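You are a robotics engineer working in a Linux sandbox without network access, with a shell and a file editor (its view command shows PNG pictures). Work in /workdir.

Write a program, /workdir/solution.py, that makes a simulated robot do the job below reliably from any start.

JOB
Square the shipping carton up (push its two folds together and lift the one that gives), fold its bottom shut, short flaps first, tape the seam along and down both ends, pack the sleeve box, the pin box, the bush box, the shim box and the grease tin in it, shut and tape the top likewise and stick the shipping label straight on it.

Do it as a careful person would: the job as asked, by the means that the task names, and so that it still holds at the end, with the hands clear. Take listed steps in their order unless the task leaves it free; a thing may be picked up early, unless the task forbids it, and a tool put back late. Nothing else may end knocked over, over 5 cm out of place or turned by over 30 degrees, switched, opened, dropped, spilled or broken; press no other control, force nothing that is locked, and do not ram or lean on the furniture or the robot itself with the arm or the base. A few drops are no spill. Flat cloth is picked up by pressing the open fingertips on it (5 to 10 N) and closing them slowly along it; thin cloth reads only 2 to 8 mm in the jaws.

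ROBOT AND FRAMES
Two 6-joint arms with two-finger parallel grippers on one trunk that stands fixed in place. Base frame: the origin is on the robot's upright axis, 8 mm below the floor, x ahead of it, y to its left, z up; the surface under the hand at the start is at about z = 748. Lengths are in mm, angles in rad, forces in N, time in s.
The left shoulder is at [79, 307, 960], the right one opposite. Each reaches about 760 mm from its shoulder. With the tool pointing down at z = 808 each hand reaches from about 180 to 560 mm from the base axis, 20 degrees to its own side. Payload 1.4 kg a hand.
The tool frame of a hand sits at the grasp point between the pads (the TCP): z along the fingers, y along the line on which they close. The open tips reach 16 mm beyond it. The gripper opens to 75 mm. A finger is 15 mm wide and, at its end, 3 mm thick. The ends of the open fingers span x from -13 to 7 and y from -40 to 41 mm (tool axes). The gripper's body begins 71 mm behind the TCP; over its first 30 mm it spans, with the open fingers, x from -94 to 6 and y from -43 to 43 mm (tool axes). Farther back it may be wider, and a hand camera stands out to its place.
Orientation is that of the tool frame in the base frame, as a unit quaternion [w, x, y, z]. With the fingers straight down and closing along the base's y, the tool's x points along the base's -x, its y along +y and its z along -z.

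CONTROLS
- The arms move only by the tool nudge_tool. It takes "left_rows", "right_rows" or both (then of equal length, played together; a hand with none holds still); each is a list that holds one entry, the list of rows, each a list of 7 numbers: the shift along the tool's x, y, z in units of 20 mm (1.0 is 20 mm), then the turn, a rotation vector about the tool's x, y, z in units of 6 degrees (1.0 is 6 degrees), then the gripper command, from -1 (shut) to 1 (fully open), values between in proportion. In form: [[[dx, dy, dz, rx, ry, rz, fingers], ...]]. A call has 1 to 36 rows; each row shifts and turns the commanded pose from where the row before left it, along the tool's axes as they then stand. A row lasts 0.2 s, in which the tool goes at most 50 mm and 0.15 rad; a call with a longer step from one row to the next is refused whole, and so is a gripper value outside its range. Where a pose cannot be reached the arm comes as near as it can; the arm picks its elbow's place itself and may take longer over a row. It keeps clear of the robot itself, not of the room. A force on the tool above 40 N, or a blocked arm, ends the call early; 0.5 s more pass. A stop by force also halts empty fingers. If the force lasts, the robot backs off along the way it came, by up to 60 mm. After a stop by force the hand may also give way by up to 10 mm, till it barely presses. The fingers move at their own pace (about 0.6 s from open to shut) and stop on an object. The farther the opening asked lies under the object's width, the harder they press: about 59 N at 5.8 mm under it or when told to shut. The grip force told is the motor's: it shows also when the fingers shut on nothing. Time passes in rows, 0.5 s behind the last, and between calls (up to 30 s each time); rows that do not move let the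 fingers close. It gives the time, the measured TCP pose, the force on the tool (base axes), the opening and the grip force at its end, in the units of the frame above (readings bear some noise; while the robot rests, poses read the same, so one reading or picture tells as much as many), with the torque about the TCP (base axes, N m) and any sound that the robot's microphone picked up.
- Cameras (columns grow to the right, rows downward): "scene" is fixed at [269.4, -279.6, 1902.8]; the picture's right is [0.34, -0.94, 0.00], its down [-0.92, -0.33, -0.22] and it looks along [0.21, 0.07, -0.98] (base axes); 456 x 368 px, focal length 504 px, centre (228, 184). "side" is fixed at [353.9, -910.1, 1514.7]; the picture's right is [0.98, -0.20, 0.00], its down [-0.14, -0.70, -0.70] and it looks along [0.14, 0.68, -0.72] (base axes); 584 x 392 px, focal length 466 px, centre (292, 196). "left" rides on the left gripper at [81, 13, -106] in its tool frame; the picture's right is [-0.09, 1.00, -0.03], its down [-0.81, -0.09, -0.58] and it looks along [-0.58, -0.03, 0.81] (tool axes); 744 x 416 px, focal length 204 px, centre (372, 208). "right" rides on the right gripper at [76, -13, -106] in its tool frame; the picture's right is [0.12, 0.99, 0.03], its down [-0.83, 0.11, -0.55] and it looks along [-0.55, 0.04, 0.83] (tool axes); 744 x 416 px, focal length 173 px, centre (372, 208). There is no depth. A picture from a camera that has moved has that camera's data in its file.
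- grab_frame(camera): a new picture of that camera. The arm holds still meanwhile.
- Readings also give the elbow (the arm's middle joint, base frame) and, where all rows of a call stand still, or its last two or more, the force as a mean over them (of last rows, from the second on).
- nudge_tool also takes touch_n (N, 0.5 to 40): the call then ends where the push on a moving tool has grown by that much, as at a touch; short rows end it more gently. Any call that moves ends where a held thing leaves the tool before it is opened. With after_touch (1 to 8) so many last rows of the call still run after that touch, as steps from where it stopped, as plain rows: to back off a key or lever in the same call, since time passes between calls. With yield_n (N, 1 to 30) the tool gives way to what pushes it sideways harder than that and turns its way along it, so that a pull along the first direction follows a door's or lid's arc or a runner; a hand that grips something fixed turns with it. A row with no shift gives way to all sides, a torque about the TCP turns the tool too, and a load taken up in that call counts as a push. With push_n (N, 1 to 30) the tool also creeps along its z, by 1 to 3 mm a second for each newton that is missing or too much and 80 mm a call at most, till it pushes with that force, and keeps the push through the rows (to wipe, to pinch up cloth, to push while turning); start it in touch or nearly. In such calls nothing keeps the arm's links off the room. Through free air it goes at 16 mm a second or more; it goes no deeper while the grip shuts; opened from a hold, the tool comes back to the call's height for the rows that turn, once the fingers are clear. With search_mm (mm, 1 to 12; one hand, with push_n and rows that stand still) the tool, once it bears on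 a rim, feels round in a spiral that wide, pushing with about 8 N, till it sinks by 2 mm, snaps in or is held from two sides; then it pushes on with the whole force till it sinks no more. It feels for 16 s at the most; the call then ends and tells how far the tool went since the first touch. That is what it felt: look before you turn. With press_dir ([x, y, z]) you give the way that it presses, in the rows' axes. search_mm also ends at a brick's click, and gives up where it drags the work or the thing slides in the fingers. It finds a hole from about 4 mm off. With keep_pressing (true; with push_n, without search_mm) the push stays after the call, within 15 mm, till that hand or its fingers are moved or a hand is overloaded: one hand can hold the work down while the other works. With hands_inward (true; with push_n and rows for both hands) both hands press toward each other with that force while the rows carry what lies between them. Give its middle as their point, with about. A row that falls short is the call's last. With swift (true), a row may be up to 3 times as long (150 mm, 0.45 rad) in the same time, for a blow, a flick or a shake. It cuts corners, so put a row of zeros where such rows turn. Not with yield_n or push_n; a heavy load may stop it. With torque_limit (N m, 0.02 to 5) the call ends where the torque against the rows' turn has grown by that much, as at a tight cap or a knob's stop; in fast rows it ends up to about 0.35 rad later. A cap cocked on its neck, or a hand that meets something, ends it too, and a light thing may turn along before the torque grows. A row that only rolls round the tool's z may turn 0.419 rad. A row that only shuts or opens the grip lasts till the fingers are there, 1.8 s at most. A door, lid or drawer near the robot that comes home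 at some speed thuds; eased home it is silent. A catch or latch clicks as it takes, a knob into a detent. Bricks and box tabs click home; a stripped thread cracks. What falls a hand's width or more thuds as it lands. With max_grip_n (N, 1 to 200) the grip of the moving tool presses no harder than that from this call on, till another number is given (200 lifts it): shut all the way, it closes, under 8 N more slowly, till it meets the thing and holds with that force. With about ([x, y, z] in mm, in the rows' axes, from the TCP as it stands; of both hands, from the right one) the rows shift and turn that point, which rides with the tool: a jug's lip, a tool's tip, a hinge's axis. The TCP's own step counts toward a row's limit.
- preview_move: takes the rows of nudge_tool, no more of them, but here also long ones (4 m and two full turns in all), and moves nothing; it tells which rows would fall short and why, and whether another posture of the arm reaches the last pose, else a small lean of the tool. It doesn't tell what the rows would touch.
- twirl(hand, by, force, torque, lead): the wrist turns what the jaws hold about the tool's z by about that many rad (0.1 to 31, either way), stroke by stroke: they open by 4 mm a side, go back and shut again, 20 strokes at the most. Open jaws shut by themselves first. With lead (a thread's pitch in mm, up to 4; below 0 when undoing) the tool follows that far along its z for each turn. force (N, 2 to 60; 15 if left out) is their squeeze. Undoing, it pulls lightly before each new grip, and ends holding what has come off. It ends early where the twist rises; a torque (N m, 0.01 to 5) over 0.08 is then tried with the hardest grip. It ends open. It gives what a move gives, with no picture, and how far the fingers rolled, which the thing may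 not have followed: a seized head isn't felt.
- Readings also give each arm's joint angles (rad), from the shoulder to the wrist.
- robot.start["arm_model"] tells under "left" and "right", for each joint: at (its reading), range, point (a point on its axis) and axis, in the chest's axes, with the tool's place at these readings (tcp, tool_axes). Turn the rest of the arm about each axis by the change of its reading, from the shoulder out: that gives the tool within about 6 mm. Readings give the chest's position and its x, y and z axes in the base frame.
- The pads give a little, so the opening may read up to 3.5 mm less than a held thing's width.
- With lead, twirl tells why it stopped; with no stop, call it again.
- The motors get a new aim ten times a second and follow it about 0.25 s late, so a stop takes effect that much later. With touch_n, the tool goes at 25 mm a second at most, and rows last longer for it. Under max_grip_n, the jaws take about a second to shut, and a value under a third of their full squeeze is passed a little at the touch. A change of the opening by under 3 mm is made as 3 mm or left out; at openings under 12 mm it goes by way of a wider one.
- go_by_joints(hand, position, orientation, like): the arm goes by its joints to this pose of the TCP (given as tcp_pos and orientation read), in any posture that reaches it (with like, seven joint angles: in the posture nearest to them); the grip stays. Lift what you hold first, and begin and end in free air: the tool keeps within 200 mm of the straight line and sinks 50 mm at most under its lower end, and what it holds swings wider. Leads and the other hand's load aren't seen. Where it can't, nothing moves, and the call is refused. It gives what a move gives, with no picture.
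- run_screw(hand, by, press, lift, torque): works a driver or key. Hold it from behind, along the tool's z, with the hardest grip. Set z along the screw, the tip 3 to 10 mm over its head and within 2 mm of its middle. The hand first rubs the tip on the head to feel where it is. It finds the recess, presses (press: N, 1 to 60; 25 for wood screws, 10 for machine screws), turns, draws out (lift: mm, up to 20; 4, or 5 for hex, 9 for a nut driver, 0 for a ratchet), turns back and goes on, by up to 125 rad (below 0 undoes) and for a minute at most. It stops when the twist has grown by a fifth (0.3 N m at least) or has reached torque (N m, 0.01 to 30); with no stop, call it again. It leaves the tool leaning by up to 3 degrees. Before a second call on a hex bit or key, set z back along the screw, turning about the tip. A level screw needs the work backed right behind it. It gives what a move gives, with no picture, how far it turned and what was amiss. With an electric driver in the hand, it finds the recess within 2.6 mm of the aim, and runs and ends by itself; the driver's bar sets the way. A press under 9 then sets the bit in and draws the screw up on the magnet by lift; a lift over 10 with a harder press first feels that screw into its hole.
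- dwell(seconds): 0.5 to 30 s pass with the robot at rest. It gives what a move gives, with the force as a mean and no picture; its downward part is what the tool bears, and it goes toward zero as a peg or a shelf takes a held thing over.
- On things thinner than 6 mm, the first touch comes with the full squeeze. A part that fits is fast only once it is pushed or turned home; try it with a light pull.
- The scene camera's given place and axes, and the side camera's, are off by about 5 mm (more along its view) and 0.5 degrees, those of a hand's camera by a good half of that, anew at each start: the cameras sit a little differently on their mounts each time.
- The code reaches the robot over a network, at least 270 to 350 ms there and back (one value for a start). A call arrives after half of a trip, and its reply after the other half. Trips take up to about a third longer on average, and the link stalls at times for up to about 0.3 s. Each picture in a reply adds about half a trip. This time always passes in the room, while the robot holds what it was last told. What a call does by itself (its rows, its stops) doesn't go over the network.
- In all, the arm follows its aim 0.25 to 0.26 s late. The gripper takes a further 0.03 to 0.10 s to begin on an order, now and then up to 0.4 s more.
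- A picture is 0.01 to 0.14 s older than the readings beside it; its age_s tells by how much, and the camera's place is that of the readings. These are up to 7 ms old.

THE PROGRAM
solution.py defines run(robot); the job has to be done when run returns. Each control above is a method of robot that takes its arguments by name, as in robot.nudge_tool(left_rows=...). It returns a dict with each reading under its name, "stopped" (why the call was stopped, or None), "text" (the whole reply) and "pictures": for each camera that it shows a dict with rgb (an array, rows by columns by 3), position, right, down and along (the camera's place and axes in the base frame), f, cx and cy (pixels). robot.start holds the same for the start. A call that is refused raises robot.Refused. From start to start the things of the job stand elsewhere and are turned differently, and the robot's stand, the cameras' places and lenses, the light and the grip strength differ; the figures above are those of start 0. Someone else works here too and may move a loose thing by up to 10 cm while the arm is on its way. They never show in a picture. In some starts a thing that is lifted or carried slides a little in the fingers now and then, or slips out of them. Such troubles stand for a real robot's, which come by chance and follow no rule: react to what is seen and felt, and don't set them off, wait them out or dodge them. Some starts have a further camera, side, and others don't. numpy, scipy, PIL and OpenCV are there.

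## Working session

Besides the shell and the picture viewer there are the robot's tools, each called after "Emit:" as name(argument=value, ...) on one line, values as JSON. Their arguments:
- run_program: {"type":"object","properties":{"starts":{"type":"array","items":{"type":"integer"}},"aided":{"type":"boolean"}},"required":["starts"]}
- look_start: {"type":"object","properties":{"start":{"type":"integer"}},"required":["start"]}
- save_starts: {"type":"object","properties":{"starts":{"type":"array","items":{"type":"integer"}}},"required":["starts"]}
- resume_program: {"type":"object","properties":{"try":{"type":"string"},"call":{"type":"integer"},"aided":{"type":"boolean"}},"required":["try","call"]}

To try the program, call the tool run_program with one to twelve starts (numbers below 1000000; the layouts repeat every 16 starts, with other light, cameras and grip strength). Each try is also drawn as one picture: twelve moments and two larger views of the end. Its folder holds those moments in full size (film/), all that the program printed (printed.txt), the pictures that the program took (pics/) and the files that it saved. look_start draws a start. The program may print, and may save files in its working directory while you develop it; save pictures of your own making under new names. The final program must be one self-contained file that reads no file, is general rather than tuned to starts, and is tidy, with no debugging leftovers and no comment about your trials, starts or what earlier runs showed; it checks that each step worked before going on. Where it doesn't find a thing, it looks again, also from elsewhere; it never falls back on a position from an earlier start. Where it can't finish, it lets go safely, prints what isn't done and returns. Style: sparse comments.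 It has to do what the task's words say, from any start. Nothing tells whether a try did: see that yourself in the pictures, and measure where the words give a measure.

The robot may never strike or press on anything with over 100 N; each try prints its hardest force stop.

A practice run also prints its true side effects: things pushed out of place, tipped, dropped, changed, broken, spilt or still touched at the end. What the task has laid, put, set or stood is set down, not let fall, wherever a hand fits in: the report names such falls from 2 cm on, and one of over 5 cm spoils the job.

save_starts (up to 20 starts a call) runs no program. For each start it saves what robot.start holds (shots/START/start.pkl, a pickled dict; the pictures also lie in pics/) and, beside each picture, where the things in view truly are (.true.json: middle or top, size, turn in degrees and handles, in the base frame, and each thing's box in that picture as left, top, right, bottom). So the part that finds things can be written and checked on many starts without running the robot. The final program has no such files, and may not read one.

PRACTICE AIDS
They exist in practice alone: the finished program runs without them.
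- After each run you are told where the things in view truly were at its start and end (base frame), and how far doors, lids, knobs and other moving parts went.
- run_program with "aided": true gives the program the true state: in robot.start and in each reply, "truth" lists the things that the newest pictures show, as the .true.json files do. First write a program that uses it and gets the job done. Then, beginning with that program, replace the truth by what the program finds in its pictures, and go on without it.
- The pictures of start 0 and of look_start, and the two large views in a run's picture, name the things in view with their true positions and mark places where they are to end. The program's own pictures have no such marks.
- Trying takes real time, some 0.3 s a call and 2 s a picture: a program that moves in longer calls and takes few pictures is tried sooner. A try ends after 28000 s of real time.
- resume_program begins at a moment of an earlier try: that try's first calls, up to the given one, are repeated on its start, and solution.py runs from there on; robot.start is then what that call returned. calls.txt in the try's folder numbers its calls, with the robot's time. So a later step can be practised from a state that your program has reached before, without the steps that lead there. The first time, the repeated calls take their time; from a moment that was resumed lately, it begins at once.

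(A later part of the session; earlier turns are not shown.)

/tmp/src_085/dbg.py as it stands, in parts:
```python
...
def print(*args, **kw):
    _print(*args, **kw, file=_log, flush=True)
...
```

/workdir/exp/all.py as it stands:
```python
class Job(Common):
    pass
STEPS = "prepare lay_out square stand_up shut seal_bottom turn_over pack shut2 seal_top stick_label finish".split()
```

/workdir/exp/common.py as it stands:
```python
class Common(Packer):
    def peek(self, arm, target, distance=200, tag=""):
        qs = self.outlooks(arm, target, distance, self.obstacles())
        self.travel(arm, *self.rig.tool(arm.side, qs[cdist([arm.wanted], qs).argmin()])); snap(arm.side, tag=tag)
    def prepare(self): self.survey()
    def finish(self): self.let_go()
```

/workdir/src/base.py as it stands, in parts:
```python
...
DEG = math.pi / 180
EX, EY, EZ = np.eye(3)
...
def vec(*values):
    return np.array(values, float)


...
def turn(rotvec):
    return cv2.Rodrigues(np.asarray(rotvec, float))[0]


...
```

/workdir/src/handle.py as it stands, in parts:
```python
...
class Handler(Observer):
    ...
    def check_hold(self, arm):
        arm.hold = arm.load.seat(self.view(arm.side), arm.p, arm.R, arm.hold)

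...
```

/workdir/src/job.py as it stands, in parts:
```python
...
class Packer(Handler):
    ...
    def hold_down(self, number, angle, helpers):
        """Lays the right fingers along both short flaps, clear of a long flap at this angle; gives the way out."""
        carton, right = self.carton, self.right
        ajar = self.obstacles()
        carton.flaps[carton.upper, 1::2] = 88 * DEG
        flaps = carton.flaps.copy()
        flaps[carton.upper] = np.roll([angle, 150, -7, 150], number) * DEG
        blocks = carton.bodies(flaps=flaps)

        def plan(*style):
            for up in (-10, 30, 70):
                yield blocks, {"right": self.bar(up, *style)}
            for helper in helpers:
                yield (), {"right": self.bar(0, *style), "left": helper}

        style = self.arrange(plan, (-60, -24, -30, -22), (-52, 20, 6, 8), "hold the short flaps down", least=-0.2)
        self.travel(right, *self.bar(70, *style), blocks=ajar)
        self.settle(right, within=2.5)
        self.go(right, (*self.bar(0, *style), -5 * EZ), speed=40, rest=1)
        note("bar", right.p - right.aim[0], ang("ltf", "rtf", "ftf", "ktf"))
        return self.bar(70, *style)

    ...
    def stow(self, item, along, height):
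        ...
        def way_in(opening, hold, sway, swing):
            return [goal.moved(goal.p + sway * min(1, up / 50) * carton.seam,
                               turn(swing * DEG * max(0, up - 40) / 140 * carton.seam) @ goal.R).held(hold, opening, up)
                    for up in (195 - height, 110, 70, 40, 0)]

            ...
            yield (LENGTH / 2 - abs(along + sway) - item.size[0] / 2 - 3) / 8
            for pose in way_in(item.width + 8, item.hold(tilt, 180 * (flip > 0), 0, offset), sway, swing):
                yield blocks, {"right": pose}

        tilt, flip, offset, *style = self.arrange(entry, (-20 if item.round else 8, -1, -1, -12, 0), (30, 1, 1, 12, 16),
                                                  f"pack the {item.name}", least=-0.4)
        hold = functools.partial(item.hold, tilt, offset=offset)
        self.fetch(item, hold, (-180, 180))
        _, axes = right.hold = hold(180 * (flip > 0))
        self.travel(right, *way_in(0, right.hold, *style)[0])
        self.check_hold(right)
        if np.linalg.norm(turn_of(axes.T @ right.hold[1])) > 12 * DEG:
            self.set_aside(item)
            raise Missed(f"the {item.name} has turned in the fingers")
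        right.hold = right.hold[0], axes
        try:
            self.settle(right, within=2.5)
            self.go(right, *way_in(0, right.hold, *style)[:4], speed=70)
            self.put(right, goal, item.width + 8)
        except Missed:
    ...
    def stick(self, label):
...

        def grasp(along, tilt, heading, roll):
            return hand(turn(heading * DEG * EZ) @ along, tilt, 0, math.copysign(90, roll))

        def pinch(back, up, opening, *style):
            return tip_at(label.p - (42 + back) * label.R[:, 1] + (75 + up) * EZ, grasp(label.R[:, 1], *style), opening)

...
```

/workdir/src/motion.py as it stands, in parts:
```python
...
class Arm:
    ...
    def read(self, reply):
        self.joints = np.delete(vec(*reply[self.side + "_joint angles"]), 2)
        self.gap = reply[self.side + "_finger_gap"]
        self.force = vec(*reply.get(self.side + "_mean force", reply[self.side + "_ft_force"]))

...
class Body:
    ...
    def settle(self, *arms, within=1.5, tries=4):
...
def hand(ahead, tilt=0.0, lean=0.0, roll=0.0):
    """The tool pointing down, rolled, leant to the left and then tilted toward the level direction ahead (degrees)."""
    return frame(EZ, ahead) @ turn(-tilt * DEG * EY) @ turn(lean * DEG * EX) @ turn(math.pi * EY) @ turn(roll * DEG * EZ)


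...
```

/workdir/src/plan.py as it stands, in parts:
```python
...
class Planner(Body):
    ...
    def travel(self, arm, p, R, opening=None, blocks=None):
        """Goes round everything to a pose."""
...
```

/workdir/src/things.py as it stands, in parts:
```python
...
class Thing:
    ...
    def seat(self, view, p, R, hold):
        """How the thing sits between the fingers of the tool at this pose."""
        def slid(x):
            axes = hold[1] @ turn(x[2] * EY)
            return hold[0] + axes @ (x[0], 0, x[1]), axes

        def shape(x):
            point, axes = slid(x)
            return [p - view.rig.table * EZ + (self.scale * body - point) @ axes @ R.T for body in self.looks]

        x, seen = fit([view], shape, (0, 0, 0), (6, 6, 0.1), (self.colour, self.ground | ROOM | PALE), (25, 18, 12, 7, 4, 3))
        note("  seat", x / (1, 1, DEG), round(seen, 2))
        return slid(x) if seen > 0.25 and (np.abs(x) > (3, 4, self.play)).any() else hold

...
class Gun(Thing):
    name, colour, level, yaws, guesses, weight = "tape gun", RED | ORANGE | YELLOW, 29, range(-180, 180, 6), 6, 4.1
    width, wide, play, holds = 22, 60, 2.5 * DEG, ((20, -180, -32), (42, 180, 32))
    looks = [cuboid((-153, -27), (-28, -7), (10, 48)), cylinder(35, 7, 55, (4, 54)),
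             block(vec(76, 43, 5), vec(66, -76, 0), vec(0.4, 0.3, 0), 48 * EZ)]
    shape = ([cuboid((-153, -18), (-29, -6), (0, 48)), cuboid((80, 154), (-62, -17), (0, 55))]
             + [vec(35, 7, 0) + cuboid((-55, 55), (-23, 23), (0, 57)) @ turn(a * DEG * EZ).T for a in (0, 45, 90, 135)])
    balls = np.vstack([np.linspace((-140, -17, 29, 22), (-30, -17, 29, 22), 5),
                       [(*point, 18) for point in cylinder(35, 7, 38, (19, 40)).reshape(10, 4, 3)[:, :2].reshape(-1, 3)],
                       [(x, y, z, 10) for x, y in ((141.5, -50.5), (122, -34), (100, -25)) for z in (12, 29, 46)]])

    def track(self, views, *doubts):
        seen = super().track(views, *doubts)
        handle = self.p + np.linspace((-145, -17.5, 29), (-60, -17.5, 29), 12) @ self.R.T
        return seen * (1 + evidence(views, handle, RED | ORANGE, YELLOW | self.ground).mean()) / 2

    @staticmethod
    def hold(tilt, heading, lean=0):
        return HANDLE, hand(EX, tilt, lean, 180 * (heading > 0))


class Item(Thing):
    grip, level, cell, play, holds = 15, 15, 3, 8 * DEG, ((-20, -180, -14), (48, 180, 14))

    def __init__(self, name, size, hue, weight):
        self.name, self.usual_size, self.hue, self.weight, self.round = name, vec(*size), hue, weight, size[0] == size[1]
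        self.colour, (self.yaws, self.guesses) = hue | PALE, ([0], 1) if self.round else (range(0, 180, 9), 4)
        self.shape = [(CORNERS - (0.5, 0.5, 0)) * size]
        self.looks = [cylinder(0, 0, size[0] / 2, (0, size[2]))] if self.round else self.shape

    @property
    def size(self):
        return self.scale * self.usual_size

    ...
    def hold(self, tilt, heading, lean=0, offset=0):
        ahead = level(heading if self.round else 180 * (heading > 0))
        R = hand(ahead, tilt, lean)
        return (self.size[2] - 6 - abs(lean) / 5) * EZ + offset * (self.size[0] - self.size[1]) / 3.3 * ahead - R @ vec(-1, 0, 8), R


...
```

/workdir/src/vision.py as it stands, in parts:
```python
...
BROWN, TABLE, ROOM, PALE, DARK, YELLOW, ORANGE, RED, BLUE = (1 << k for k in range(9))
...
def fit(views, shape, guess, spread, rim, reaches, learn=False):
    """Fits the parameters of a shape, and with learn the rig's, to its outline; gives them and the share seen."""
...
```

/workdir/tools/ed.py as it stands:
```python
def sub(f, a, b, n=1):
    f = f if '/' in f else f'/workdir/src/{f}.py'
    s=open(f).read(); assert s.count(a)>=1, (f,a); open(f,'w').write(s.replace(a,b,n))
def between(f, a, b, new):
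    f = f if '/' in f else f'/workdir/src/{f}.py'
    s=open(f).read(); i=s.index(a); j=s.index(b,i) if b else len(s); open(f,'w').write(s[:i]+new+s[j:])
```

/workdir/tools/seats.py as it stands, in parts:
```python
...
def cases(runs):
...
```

View /workdir/v/m.png

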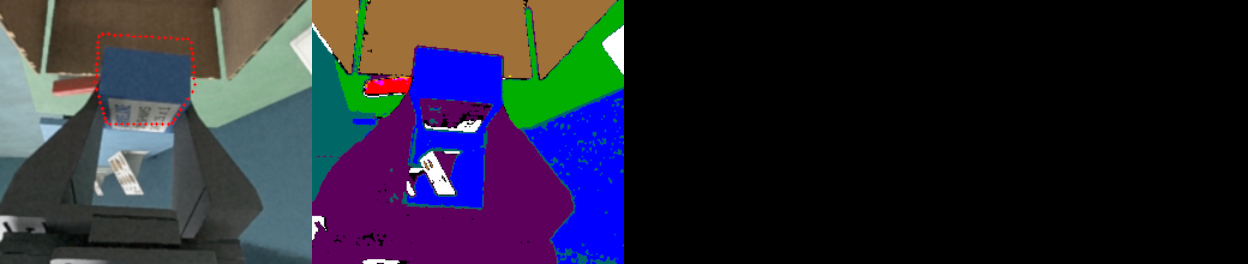

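```bash
cd /workdir && cat > /tmp/t.py <<'EOF'
__name__='x'
exec(open('/workdir/tools/seats.py').read())
C=list(cases('095:41 092:42 092:43 092:44 091:36 091:38 091:39 089:37 090:35 086:34'.split()))
print(len(C))
res={}
for run,v,th,p,R,hold0 in C:
    for name,d in (('none',(0,0,0)),('x+',(12,0,0)),('x-',(-12,0,0)),('z',(0,-8,0)),('rot',(0,0,.2))):
        A=hold0[1]@turn(-d[2]*EY);hold=(hold0[0]-hold0[1]@vec(d[0],0,d[1]),A)
        def slid(x):
            axes = hold[1] @ turn(x[2] * EY)
            return hold[0] + axes @ (x[0], 0, x[1]), axes
        def shape(x):
            point, axes = slid(x)
            return [p - v.rig.table * EZ + (th.scale * body - point) @ axes @ R.T for body in th.looks]
        rim=(th.colour, th.ground | ROOM | PALE)
        w=fit([v],shape,(0,0,0),(6,6,.1),rim,(25,18,12,7,4,3));n=fit([v],shape,(0,0,0),(6,6,.1),rim,(7,5,4,3))
        t=fit([v],shape,(0,0,0),(6,6,.015),rim,(25,18,12,7,4,3))
        for m,(x,s) in (('old',w),('two',w if w[1]>n[1]+.1 else n),('tight',t),('tight2',t if t[1]>n[1]+.1 else n)):
            e=(x*(s>.25)-d)/(1,1,DEG);res.setdefault((th.name=='tape gun',name,m),[]).append(np.abs(e))
for k in sorted(res): print(k,len(res[k]),*np.percentile(res[k],[50,90,100],axis=0).T.round().astype(int).tolist())
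EOF
OMP_NUM_THREADS=1 timeout 550 python3 /tmp/t.py
```

```text
99
(False, 'none', 'old') 70 [3, 10, 16] [4, 9, 12] [1, 4, 17]
(False, 'none', 'tight') 70 [4, 10, 16] [3, 8, 13] [0, 1, 3]
(False, 'none', 'tight2') 70 [3, 11, 16] [4, 8, 11] [1, 3, 7]
(False, 'none', 'two') 70 [3, 10, 16] [4, 8, 11] [1, 4, 17]
(False, 'rot', 'old') 70 [3, 10, 16] [3, 9, 14] [2, 11, 23]
(False, 'rot', 'tight') 70 [3, 11, 18] [4, 9, 22] [11, 11, 15]
(False, 'rot', 'tight2') 70 [4, 10, 18] [3, 8, 22] [3, 11, 16]
(False, 'rot', 'two') 70 [3, 10, 16] [3, 7, 12] [2, 9, 23]
(False, 'x+', 'old') 70 [5, 12, 16] [4, 8, 13] [1, 4, 12]
(False, 'x+', 'tight') 70 [5, 12, 16] [3, 8, 16] [0, 1, 3]
(False, 'x+', 'tight2') 70 [5, 12, 17] [3, 8, 16] [0, 2, 14]
(False, 'x+', 'two') 70 [5, 12, 17] [4, 8, 13] [1, 4, 14]
(False, 'x-', 'old') 70 [4, 12, 25] [4, 9, 11] [1, 6, 25]
(False, 'x-', 'tight') 70 [4, 12, 34] [4, 9, 25] [0, 1, 3]
(False, 'x-', 'tight2') 70 [4, 12, 19] [3, 9, 13] [1, 3, 17]
(False, 'x-', 'two') 70 [4, 12, 20] [4, 9, 11] [1, 4, 17]
(False, 'z', 'old') 70 [4, 11, 16] [5, 10, 22] [1, 4, 24]
(False, 'z', 'tight') 70 [3, 11, 16] [4, 9, 14] [0, 1, 3]
(False, 'z', 'tight2') 70 [3, 11, 16] [4, 9, 14] [1, 3, 7]
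(False, 'z', 'two') 70 [3, 11, 16] [4, 9, 14] [1, 4, 24]
(True, 'none', 'old') 29 [1, 4, 6] [2, 7, 8] [1, 2, 4]
(True, 'none', 'tight') 29 [1, 4, 6] [3, 7, 8] [1, 2, 2]
(True, 'none', 'tight2') 29 [1, 4, 6] [2, 5, 7] [1, 3, 3]
(True, 'none', 'two') 29 [1, 4, 6] [2, 5, 7] [1, 3, 4]
(True, 'rot', 'old') 29 [1, 3, 6] [3, 6, 8] [1, 11, 12]
(True, 'rot', 'tight') 29 [1, 4, 8] [13, 19, 23] [10, 11, 12]
(True, 'rot', 'tight2') 29 [1, 4, 8] [13, 19, 23] [10, 11, 12]
(True, 'rot', 'two') 29 [1, 3, 8] [3, 7, 11] [1, 11, 11]
(True, 'x+', 'old') 29 [2, 5, 8] [2, 8, 9] [1, 3, 5]
(True, 'x+', 'tight') 29 [2, 5, 12] [3, 6, 8] [1, 2, 2]
(True, 'x+', 'tight2') 29 [2, 6, 17] [3, 7, 11] [1, 2, 4]
(True, 'x+', 'two') 29 [2, 6, 17] [2, 7, 11] [1, 3, 4]
(True, 'x-', 'old') 29 [1, 4, 16] [3, 8, 19] [1, 2, 3]
(True, 'x-', 'tight') 29 [1, 5, 21] [3, 7, 12] [1, 2, 2]
(True, 'x-', 'tight2') 29 [1, 5, 21] [3, 7, 12] [1, 2, 2]
(True, 'x-', 'two') 29 [2, 4, 16] [3, 7, 19] [1, 2, 3]
(True, 'z', 'old') 29 [2, 4, 7] [2, 6, 8] [1, 3, 4]
(True, 'z', 'tight') 29 [1, 4, 8] [3, 6, 7] [1, 2, 2]
(True, 'z', 'tight2') 29 [1, 4, 8] [2, 6, 7] [1, 2, 2]
(True, 'z', 'two') 29 [1, 4, 7] [2, 6, 8] [1, 2, 4]
```

```bash
cd /workdir && cat > /tmp/t.py <<'EOF'
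__name__='x'
exec(open('/workdir/tools/seats.py').read())
I=lambda v:str(np.round(v).astype(int).tolist()).replace(' ','')
for run in '095:41 091:36 091:38'.split():
    o=[]
    for _,v,th,p,R,hold in cases([run]):
        if th.name=='tape gun': continue
        t=v.truth[th.name];c=vec(*t['centre']);Rt=turn(t['yaw']*DEG*EZ)
        sh=lambda x:[c-v.rig.table*EZ+R@x+(th.scale*b-th.size[2]/2*EZ)@Rt.T for b in th.looks]
        x,s=fit([v],sh,(0,0,0),(8,8,8),(th.colour,th.ground|ROOM|PALE|DARK),(20,14,9,5,3,3))
        o.append(f"{v.name[0]}{th.name[:2]} y{(c-p)@R[:,1]:.0f} fit{I(R@x)}")
    print(run,*o,sep=' | ')
print(t)
EOF
OMP_NUM_THREADS=1 timeout 550 python3 /tmp/t.py
```

```text
095:41 | lsl y2 fit[-6,-6,1] | rsl y-10 fit[-10,-8,5] | lgr y-5 fit[-7,-5,2] | rbu y-10 fit[-9,-8,4] | lsh y8 fit[-5,-7,2] | rsh y14 fit[-10,-13,2] | lsh y-6 fit[-6,-1,0]
091:36 | lsh y-1 fit[-11,1,9] | lgr y9 fit[-6,-10,1] | lsl y10 fit[-9,-1,9] | lsl y-4 fit[-8,2,8] | rsl y-12 fit[-13,0,8] | lpi y7 fit[-10,3,9] | lgr y-10 fit[-9,3,4] | lbu y6 fit[-11,1,8] | lsh y11 fit[-11,-1,7]
091:38 | lsl y2 fit[-12,-2,1] | rsl y-13 fit[-12,-5,3] | lpi y-9 fit[-15,0,0] | rpi y14 fit[-14,-4,2] | lgr y-12 fit[-16,-5,2] | lbu y10 fit[-5,4,2] | lsh y13 fit[-12,-4,2]
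{'name': 'shim box', 'centre': [459.0, 133.0, 800.0], 'size': [61.0, 44.0, 26.0], 'yaw': 81.0, 'tilt': 2, 'foot_top_z': [786.0, 815.0]}
```

```bash
cd /workdir; cat > /tmp/e.py <<'EOF'
exec(open('/workdir/tools/ed.py').read())
between('job','''        _, axes = right.hold = hold(''','''        try:
            self.settle(right, within=2.5)''','''        right.hold = hold(180 * (flip > 0))
        self.travel(right, *way_in(0, right.hold, *style)[0])
        self.check_hold(right)
''')
sub('things','(0, 0, 0), (6, 6, 0.1), (self','(0, 0, 0), (6, 6, self.play), (self')
sub('things','(3, 4, self.play)','(3, 4, 2.5 * DEG)')
sub('things','22, 60, 2.5 * DEG,','22, 60, 6 * DEG,')
sub('things','15, 15, 3, 8 * DEG','15, 15, 3, DEG')
between('job','''        def grasp(along, tilt, heading, roll):''','''        def pinch(back''','''        def grasp(along, tilt, lean, roll):
            return hand(along, tilt, lean, math.copysign(90, roll))

''')
EOF
python3 /tmp/e.py; cat dryall; ./dryall 2>&1 | cut -c1-60,200-2000 | awk '{print $1, $(NF-2), $(NF-1), $NF, (/FAIL/?$0:""), (/AGAIN/?"AGAIN":""), (/REACH/?"REACH":"")}'
```

```text
#!/bin/bash
export OMP_NUM_THREADS=1
printf '%s\n' ${@:-$(seq 0 15)} | xargs -P2 -n1 /workdir/dry.py 2>&1 | sort -n
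0 TA mov mov   
1 fol4 fol mo   
2 sta pac2 pac2   
3 fol4 fol mo   
4 467c 1270s cpu53   
5 416c 1166s cpu66   
6 pac2 SL pac   
7 fol mov TA   
8 mov sta pac3   
9 sta fol4 f   
10 sta fol4 f   
11 sta fol4 fol   
12 TA mov mov   
13 449c 1222s cpu63   
14 mov sta pac3   
15 site[ -7.1 -10.9   
```

```bash
cd /workdir && (nohup ./dryall > /tmp/dryall.txt 2>&1 &) ; cat > ds <<'EOF'
#!/bin/bash
awk '{printf "%s:%s%s%s%s ", $1, $(NF-1), (/FAIL/?"\n"$0"\n":""), (/AGAIN/?"AGAIN":""), (/REACH/?"REACH":"")}' /tmp/dryall.txt; echo
EOF
chmod +x ds; ./build.py exp/all.py
```

```text
(no output)
```

Emit:
run_program(starts=[45,46,47,48], aided=true)

```text
start 45: the program ran to its end; ended at 251 s after 112 calls; force stops 0; side effects: none; picture: runs/096_start45/film.png
truly, at the start (base frame, mm): shipping carton middle [320.0, -278.0, 733.0], turned -86.0 degrees; sleeve box middle [295.0, 148.0, 745.0], turned 82.0 degrees; shipping carton inside top [278.0, -281.0, 810.0], turned -86.0 degrees; pin box middle [274.0, -9.0, 745.0], turned -126.0 degrees; bush box middle [305.0, -85.0, 747.0], turned -161.0 degrees; shim box middle [399.0, 52.0, 744.0], turned 124.0 degrees; grease tin middle [394.0, 139.0, 745.0], turned -50.0 degrees; shipping label middle [522.0, -1.0, 807.0], turned -99.0 degrees; shipping carton left wall middle [318.0, -243.0, 740.0], turned to 2.0 degrees (shut 90.0, open 0.0); shipping carton left top flap middle [400.0, -237.0, 740.0], turned to 0.0 degrees (shut 90.0, open 0.0); shipping carton front top flap middle [407.0, -272.0, 733.0], turned to 0.0 degrees (shut 90.0, open 0.0); shipping carton left bottom flap middle [236.0, -249.0, 740.0], turned to 0.0 degrees (shut 90.0, open 0.0); shipping carton back wall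 middle [331.0, -428.0, 742.0], turned to 178.0 degrees (shut 90.0, open 0.0); shipping carton front bottom flap middle [234.0, -284.0, 733.0], turned to 0.0 degrees (shut 90.0, open 0.0); shipping carton back top flap middle [417.0, -422.0, 742.0], turned to 0.0 degrees (shut 90.0, open 0.0); shipping carton back bottom flap middle [244.0, -434.0, 742.0], turned to 0.0 degrees (shut 90.0, open 0.0)
truly, at the end (base frame, mm): shipping carton middle [468.0, -201.0, 733.0], turned -84.0 degrees; sleeve box middle [295.0, 148.0, 745.0], turned 82.0 degrees; shipping carton inside top [426.0, -206.0, 810.0], turned -84.0 degrees; pin box middle [390.0, 213.0, 745.0], turned 179.0 degrees; bush box middle [291.0, 251.0, 747.0], turned -44.0 degrees; shim box middle [399.0, 52.0, 744.0], turned 124.0 degrees; grease tin middle [394.0, 139.0, 745.0], turned -50.0 degrees; shipping label middle [522.0, -1.0, 807.0], turned -99.0 degrees; shipping carton left bottom flap middle [382.0, -175.0, 740.0], turned to 0.0 degrees (shut 90.0, open 0.0); shipping carton left wall middle [464.0, -167.0, 740.0], turned to 2.0 degrees (shut 90.0, open 0.0); shipping carton front bottom flap middle [382.0, -210.0, 733.0], turned to 0.0 degrees (shut 90.0, open 0.0); label feeder middle [548.0, -5.0, 769.0], turned -99.0 degrees; shipping carton left top flap middle [546.0, -158.0, 740.0], turned to 0.0 degrees (shut 90.0, open 0.0); shipping carton back bottom flap middle [397.0, -359.0, 742.0], turned to 0.0 degrees (shut 90.0, open 0.0); shipping carton front top flap middle [553.0, -193.0, 733.0], turned to 0.0 degrees (shut 90.0, open 0.0); shipping carton back wall middle [483.0, -351.0, 742.0], turned to 178.0 degrees (shut 90.0, open 0.0)
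truly, parts that move: shipping carton left wall turns from 90 (shut) to 0 (open) degrees: 2 at the start, 2 to 2 on the way, 2 at the end; shipping carton left top flap turns from 90 (shut) to 0 (open) degrees: 0 at the start, 0 to 0 on the way, 0 at the end; shipping carton front top flap turns from 90 (shut) to 0 (open) degrees: 0 at the start, 0 to 0 on the way, 0 at the end; shipping carton left bottom flap turns from 90 (shut) to 0 (open) degrees: 0 at the start, 0 to 0 on the way, 0 at the end; shipping carton back wall turns from 90 (shut) to 0 (open) degrees: 178 at the start, 178 to 178 on the way, 178 at the end; shipping carton front bottom flap turns from 90 (shut) to 0 (open) degrees: 0 at the start, 0 to 0 on the way, 0 at the end; shipping carton back top flap turns from 90 (shut) to 0 (open) degrees: 0 at the start, 0 to 0 on the way, 0 at the end; shipping carton back bottom flap turns from 90 (shut) to 0 (open) degrees: 0 at the start, 0 to 0 on the way, 0 at the end

start 46: the program ran to its end; ended at 767 s after 375 calls; force stops 7, the hardest at 44 N; side effects: none; picture: runs/096_start46/film.png
truly, at the start (base frame, mm): sleeve box middle [386.0, 37.0, 746.0], turned 12.0 degrees; shipping carton inside top [521.0, -104.0, 809.0], turned -139.0 degrees; pin box middle [517.0, 218.0, 746.0], turned 42.0 degrees; bush box middle [377.0, -60.0, 748.0], turned -61.0 degrees; shim box middle [374.0, 175.0, 745.0], turned 177.0 degrees; grease tin middle [551.0, 60.0, 745.0], turned -4.0 degrees; shipping label middle [691.0, 65.0, 806.0], turned -81.0 degrees; shipping carton back bottom flap middle [379.0, -169.0, 742.0], turned to 0.0 degrees (shut 90.0, open 0.0); shipping carton right bottom flap middle [355.0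, -195.0, 735.0], turned to -0.0 degrees (shut 90.0, open 0.0); shipping carton back wall middle [436.0, -234.0, 742.0], turned to 178.0 degrees (shut 90.0, open 0.0); shipping carton right wall middle [409.0, -257.0, 735.0], turned to 2.0 degrees (shut 90.0, open 0.0); shipping carton front bottom flap middle [492.0, -70.0, 733.0], turned to 0.0 degrees (shut 90.0, open 0.0); shipping carton left bottom flap middle [521.0, -50.0, 739.0], turned to 0.0 degrees (shut 90.0, open 0.0); shipping carton back top flap middle [492.0, -299.0, 742.0], turned to 0.0 degrees (shut 90.0, open 0.0); shipping carton right top flap middle [463.0, -319.0, 735.0], turned to -0.0 degrees (shut 90.0, open 0.0); shipping carton left wall middle [575.0, -113.0, 739.0], turned to 2.0 degrees (shut 90.0, open 0.0)
truly, at the end (base frame, mm): shipping carton middle [592.0, -198.0, 733.0], turned -151.0 degrees; sleeve box middle [386.0, 37.0, 746.0], turned 12.0 degrees; shipping carton inside top [571.0, -161.0, 809.0], turned -151.0 degrees; pin box middle [517.0, 218.0, 746.0], turned 42.0 degrees; bush box middle [376.0, 252.0, 748.0], turned -4.0 degrees; shim box middle [374.0, 175.0, 745.0], turned 177.0 degrees; grease tin middle [618.0, 188.0, 745.0], turned 40.0 degrees; shipping label middle [691.0, 65.0, 806.0], turned -81.0 degrees; shipping carton left bottom flap middle [582.0, -109.0, 739.0], turned to -0.4 degrees (shut 90.0, open 0.0); shipping carton front bottom flap middle [549.0, -123.0, 733.0], turned to -0.1 degrees (shut 90.0, open 0.0); shipping carton right wall middle [430.0, -289.0, 735.0], turned to 2.0 degrees (shut 90.0, open 0.0); shipping carton right bottom flap middle [390.0, -217.0, 735.0], turned to -0.2 degrees (shut 90.0, open 0.0); shipping carton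 back wall middle [461.0, -271.0, 742.0], turned to 178.0 degrees (shut 90.0, open 0.0); shipping carton back bottom flap middle [419.0, -196.0, 741.0], turned to 0.6 degrees (shut 90.0, open 0.0); shipping carton right top flap middle [471.0, -361.0, 735.0], turned to -0.0 degrees (shut 90.0, open 0.0); shipping carton back top flap middle [504.0, -347.0, 742.0], turned to 0.1 degrees (shut 90.0, open 0.0)
truly, parts that move: shipping carton back bottom flap turns from 90 (shut) to 0 (open) degrees: 0 at the start, 0 to 0.7 on the way, 0.6 at the end; shipping carton right bottom flap turns from 90 (shut) to 0 (open) degrees: -0 at the start, -0.3 to -0 on the way, -0.2 at the end; shipping carton back wall turns from 90 (shut) to 0 (open) degrees: 178 at the start, 176.6 to 178 on the way, 178 at the end; shipping carton right wall turns from 90 (shut) to 0 (open) degrees: 2 at the start, 2 to 3.4 on the way, 2 at the end; shipping carton front bottom flap turns from 90 (shut) to 0 (open) degrees: 0 at the start, -0.2 to 0 on the way, -0.1 at the end; shipping carton left bottom flap turns from 90 (shut) to 0 (open) degrees: 0 at the start, -0.4 to 0 on the way, -0.4 at the end; shipping carton back top flap turns from 90 (shut) to 0 (open) degrees: 0 at the start, 0 to 0.1 on the way, 0.1 at the end; shipping carton right top flap turns from 90 (shut) to 0 (open) degrees: -0 at the start, -0 to -0 on the way, -0 at the end

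start 47: the program ran to its end; ended at 542 s after 229 calls; force stops 0; side effects: none; picture: runs/096_start47/film.png
truly, at the start (base frame, mm): sleeve box middle [316.0, -39.0, 753.0], turned -126.0 degrees; shipping carton inside top [467.0, -161.0, 816.0], turned -105.0 degrees; pin box middle [378.0, 89.0, 753.0], turned 8.0 degrees; bush box middle [392.0, 238.0, 755.0], turned -2.0 degrees; shim box middle [538.0, 181.0, 751.0], turned -29.0 degrees; grease tin middle [413.0, 13.0, 753.0], turned 114.0 degrees; shipping label middle [561.0, 33.0, 813.0], turned -92.0 degrees; shipping carton front bottom flap middle [425.0, -150.0, 739.0], turned to 0.0 degrees (shut 90.0, open 0.0); shipping carton left bottom flap middle [437.0, -117.0, 746.0], turned to 0.0 degrees (shut 90.0, open 0.0); shipping carton back bottom flap middle [386.0, -295.0, 748.0], turned to 0.0 degrees (shut 90.0, open 0.0); shipping carton right bottom flap middle [381.0, -330.0, 742.0], turned to -0.0 degrees (shut 90.0, open 0.0); shipping carton left wall middle [517.0, -138.0, 746.0], turned to 2.0 degrees (shut 90.0, open 0.0); shipping carton back wall middle [470.0, -317.0, 748.0], turned to 178.0 degrees (shut 90.0, open 0.0); shipping carton right wall middle [461.0, -351.0, 742.0], turned to 2.0 degrees (shut 90.0, open 0.0); shipping carton left top flap middle [597.0, -159.0, 746.0], turned to 0.0 degrees (shut 90.0, open 0.0); shipping carton front top flap middle [592.0, -194.0, 739.0], turned to 0.0 degrees (shut 90.0, open 0.0)
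truly, at the end (base frame, mm): shipping carton middle [389.0, -266.0, 861.0], turned -50.0 degrees; sleeve box middle [299.0, 240.0, 753.0], turned -85.0 degrees; shipping carton inside top [448.0, -217.0, 904.0], turned -50.0 degrees; pin box middle [378.0, 89.0, 753.0], turned 8.0 degrees; bush box middle [392.0, 238.0, 755.0], turned -2.0 degrees; shim box middle [538.0, 181.0, 751.0], turned -29.0 degrees; grease tin middle [486.0, 260.0, 753.0], turned -130.0 degrees; shipping label middle [563.0, 37.0, 813.0], turned -93.0 degrees; red tape gun middle [563.0, -586.0, 766.0], turned 41.0 degrees; shipping carton left bottom flap middle [401.0, -160.0, 905.0], turned to 90.6 degrees (shut 90.0, open 0.0); shipping carton left wall middle [377.0, -131.0, 861.0], turned to 90.0 degrees (shut 90.0, open 0.0); shipping carton front bottom flap middle [412.0, -247.0, 933.0], turned to 51.5 degrees (shut 90.0, open 0.0); shipping carton back bottom flap middle [484.0, -187.0, 933.0], turned to 52.0 degrees (shut 90.0, open 0.0); shipping carton back wall middle [507.0, -168.0, 861.0], turned to 90.0 degrees (shut 90.0, open 0.0); shipping carton left top flap middle [377.0, -131.0, 779.0], turned to 0.0 degrees (shut 90.0, open 0.0); shipping carton right bottom flap middle [495.0, -274.0, 905.0], turned to 91.3 degrees (shut 90.0, open 0.0)
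truly, parts that move: shipping carton front bottom flap turns from 90 (shut) to 0 (open) degrees: 0 at the start, 0 to 90 on the way, 51.5 at the end; shipping carton left bottom flap turns from 90 (shut) to 0 (open) degrees: 0 at the start, 0 to 150.8 on the way, 90.6 at the end; shipping carton back bottom flap turns from 90 (shut) to 0 (open) degrees: 0 at the start, -1.4 to 90.3 on the way, 52 at the end; shipping carton right bottom flap turns from 90 (shut) to 0 (open) degrees: -0 at the start, -2.2 to 152.9 on the way, 91.3 at the end; shipping carton left wall turns from 90 (shut) to 0 (open) degrees: 2 at the start, 2 to 92.4 on the way, 90 at the end; shipping carton back wall turns from 90 (shut) to 0 (open) degrees: 178 at the start, 45 to 178 on the way, 90 at the end; shipping carton right wall turns from 90 (shut) to 0 (open) degrees: 2 at the start, 2 to 135 on the way, 90 at the end; shipping carton left top flap turns from 90 (shut) to 0 (open) degrees: 0 at the start, 0 to 0 on the way, 0 at the end

start 48: the program ran to its end; ended at 1907 s after 865 calls; force stops 0; side effects: none; picture: runs/096_start48/film.png
truly, at the start (base frame, mm): sleeve box middle [539.0, -131.0, 762.0], turned 173.0 degrees; shipping carton inside top [496.0, -296.0, 826.0], turned -112.0 degrees; pin box middle [407.0, 14.0, 762.0], turned -2.0 degrees; bush box middle [411.0, 147.0, 764.0], turned 132.0 degrees; shim box middle [615.0, 108.0, 761.0], turned -66.0 degrees; grease tin middle [473.0, -54.0, 762.0], turned -70.0 degrees; shipping label middle [618.0, -21.0, 823.0], turned -89.0 degrees; shipping carton front bottom flap middle [455.0, -280.0, 749.0], turned to 0.0 degrees (shut 90.0, open 0.0); shipping carton left bottom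 flap middle [472.0, -249.0, 756.0], turned to 0.0 degrees (shut 90.0, open 0.0); shipping carton back bottom flap middle [400.0, -419.0, 758.0], turned to 0.0 degrees (shut 90.0, open 0.0); shipping carton right bottom flap middle [391.0, -453.0, 752.0], turned to -0.0 degrees (shut 90.0, open 0.0); shipping carton left wall middle [549.0, -279.0, 756.0], turned to 2.0 degrees (shut 90.0, open 0.0); shipping carton back wall middle [480.0, -451.0, 758.0], turned to 178.0 degrees (shut 90.0, open 0.0); shipping carton left top flap middle [625.0, -310.0, 756.0], turned to 0.0 degrees (shut 90.0, open 0.0); shipping carton front top flap middle [616.0, -344.0, 749.0], turned to 0.0 degrees (shut 90.0, open 0.0); shipping carton back top flap middle [560.0, -483.0, 758.0], turned to 0.0 degrees (shut 90.0, open 0.0)
truly, at the end (base frame, mm): shipping carton middle [503.0, -177.0, 797.0], turned -52.0 degrees; sleeve box middle [410.0, -189.0, 769.0], turned -52.0 degrees; shipping carton inside top [443.0, -224.0, 755.0], turned -52.0 degrees; pin box middle [470.0, -264.0, 769.0], turned -52.0 degrees; bush box middle [408.0, -177.0, 799.0], turned -53.0 degrees; shim box middle [477.0, -274.0, 796.0], turned -52.0 degrees; grease tin middle [442.0, -228.0, 797.0], turned 58.0 degrees; shipping label middle [469.0, -202.0, 848.0], turned -143.0 degrees; shipping carton back top flap middle [411.0, -247.0, 846.0], turned to 90.1 degrees (shut 90.0, open 0.0); shipping carton back wall middle [381.0, -270.0, 797.0], turned to 89.7 degrees (shut 90.0, open 0.0); shipping carton right top flap middle [488.0, -281.0, 842.0], turned to 90.0 degrees (shut 90.0, open 0.0); shipping carton left top flap middle [397.0, -165.0, 842.0], turned to 90.0 degrees (shut 90.0, open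 0.0); shipping carton back bottom flap middle [411.0, -247.0, 749.0], turned to 90.0 degrees (shut 90.0, open 0.0); shipping carton front top flap middle [473.0, -200.0, 845.0], turned to 90.3 degrees (shut 90.0, open 0.0); shipping carton right bottom flap middle [488.0, -281.0, 753.0], turned to 89.7 degrees (shut 90.0, open 0.0); shipping carton left wall middle [373.0, -135.0, 797.0], turned to 90.3 degrees (shut 90.0, open 0.0)
truly, parts that move: shipping carton front bottom flap turns from 90 (shut) to 0 (open) degrees: 0 at the start, 0 to 90.4 on the way, 90 at the end; shipping carton left bottom flap turns from 90 (shut) to 0 (open) degrees: 0 at the start, 0 to 150.9 on the way, 89.7 at the end; shipping carton back bottom flap turns from 90 (shut) to 0 (open) degrees: 0 at the start, -0.9 to 90.3 on the way, 90 at the end; shipping carton right bottom flap turns from 90 (shut) to 0 (open) degrees: -0 at the start, -0 to 152 on the way, 89.7 at the end; shipping carton left wall turns from 90 (shut) to 0 (open) degrees: 2 at the start, 2 to 119.9 on the way, 90.3 at the end; shipping carton back wall turns from 90 (shut) to 0 (open) degrees: 178 at the start, 45 to 178 on the way, 89.7 at the end; shipping carton left top flap turns from 90 (shut) to 0 (open) degrees: 0 at the start, -0.5 to 109.7 on the way, 90 at the end; shipping carton front top flap turns from 90 (shut) to 0 (open) degrees: 0 at the start, -0.3 to 90.3 on the way, 90.3 at the end
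```

```bash
cd /workdir && ./ds; ./ls_ 096 | cut -c1-1100; grep -h "^label" runs/096*/log.txt
```

```text
0:1237s 1:1163s 2:1079s 3:1197s 4:1270s 5:1166s 6:1153s 7:1113s 8:1202s 9:1162s 10:1201s 11:1201s 12:1211s 13:1222s 14:1149s 15:1212s 

#### 096_start45 prepare@51 lay_out@82 site [155.3  77.9   0. ] 0.09 site [4.9 0.6 0. ] -0.08 site [ 3.5 -0.4  0. ] -0.1 FAIL square ['square:1562', 'push_over:1588', 'arrange:1316', 'adopt:756'] NoRoom('there is no room to square the carton') fail@112 
#### 096_start46 prepare@52 lay_out@69 MISSED the grease tin has moved STOP 110 stopped in row 9 (right hand): the force on the tool passed its limit at 40 N (the readings are from after the STOP 137 stopped in row 8 (right hand): the force on the tool passed its limit at 40 N (the readings are from after the STOP 165 stopped in row 8 (right hand): the force on the tool passed its limit at 40 N (the readings are from after the STOP 190 stopped in row 7 (right hand): the force on the tool passed its limit at 40 N (the readings are from after the STOP 216 stopped in row 9 (right hand): the force on the tool passed its limit at 44 N (the readings are from after the STOP 242 stopped in row 9 (right hand): the force on the tool passed its limit at 44 N (the readings are from after the STOP 333 stopped in row 9 (right hand): the force on the tool passed its limit at 40 N (the readings are from after the FAIL square ['square:1555', 'attempts:1524'] Failure('the carton does not stay square') fail@375 
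#### 096_start47 prepare@52 lay_out@86 square@143 stand_up@160 shut@201 MISSED the fingers do not get round the tape gun FAIL seal_bottom ['seal_bottom:2162', 'repeat:1286', 'seal:2153', 'repeat:1286', 'take_gun:2047', 'fetch:1477', 'repeat:1286', 'carry:1451', 'repeat:1286', 'carry:1452'] NoRoom('there is no room to move the tape gun') fail@229 
#### 096_start48 prepare@51 lay_out@107 square@191 stand_up@208 shut@252 seal_bottom@354................(snap) turn_over@400 MISSED the sleeve box has moved STOP 442 stopped in row 4 (right hand): the held thing left the tool; the commanded pose is now the measured one MISSED the sleeve box has slipped out of the fingers STOP 487 stopped in row 5 (left hand): the held thing left the tool; the commanded pose is now the measured one MISSED the pin box has slipped out of the fingers pack@668 shut2@720 cannot tape gunright -2.45 seal_top@821................(snap).(snap) stick_label@861 finish@865 
label 0.81 [  0.7   1.5 -99.9] 1.7
```

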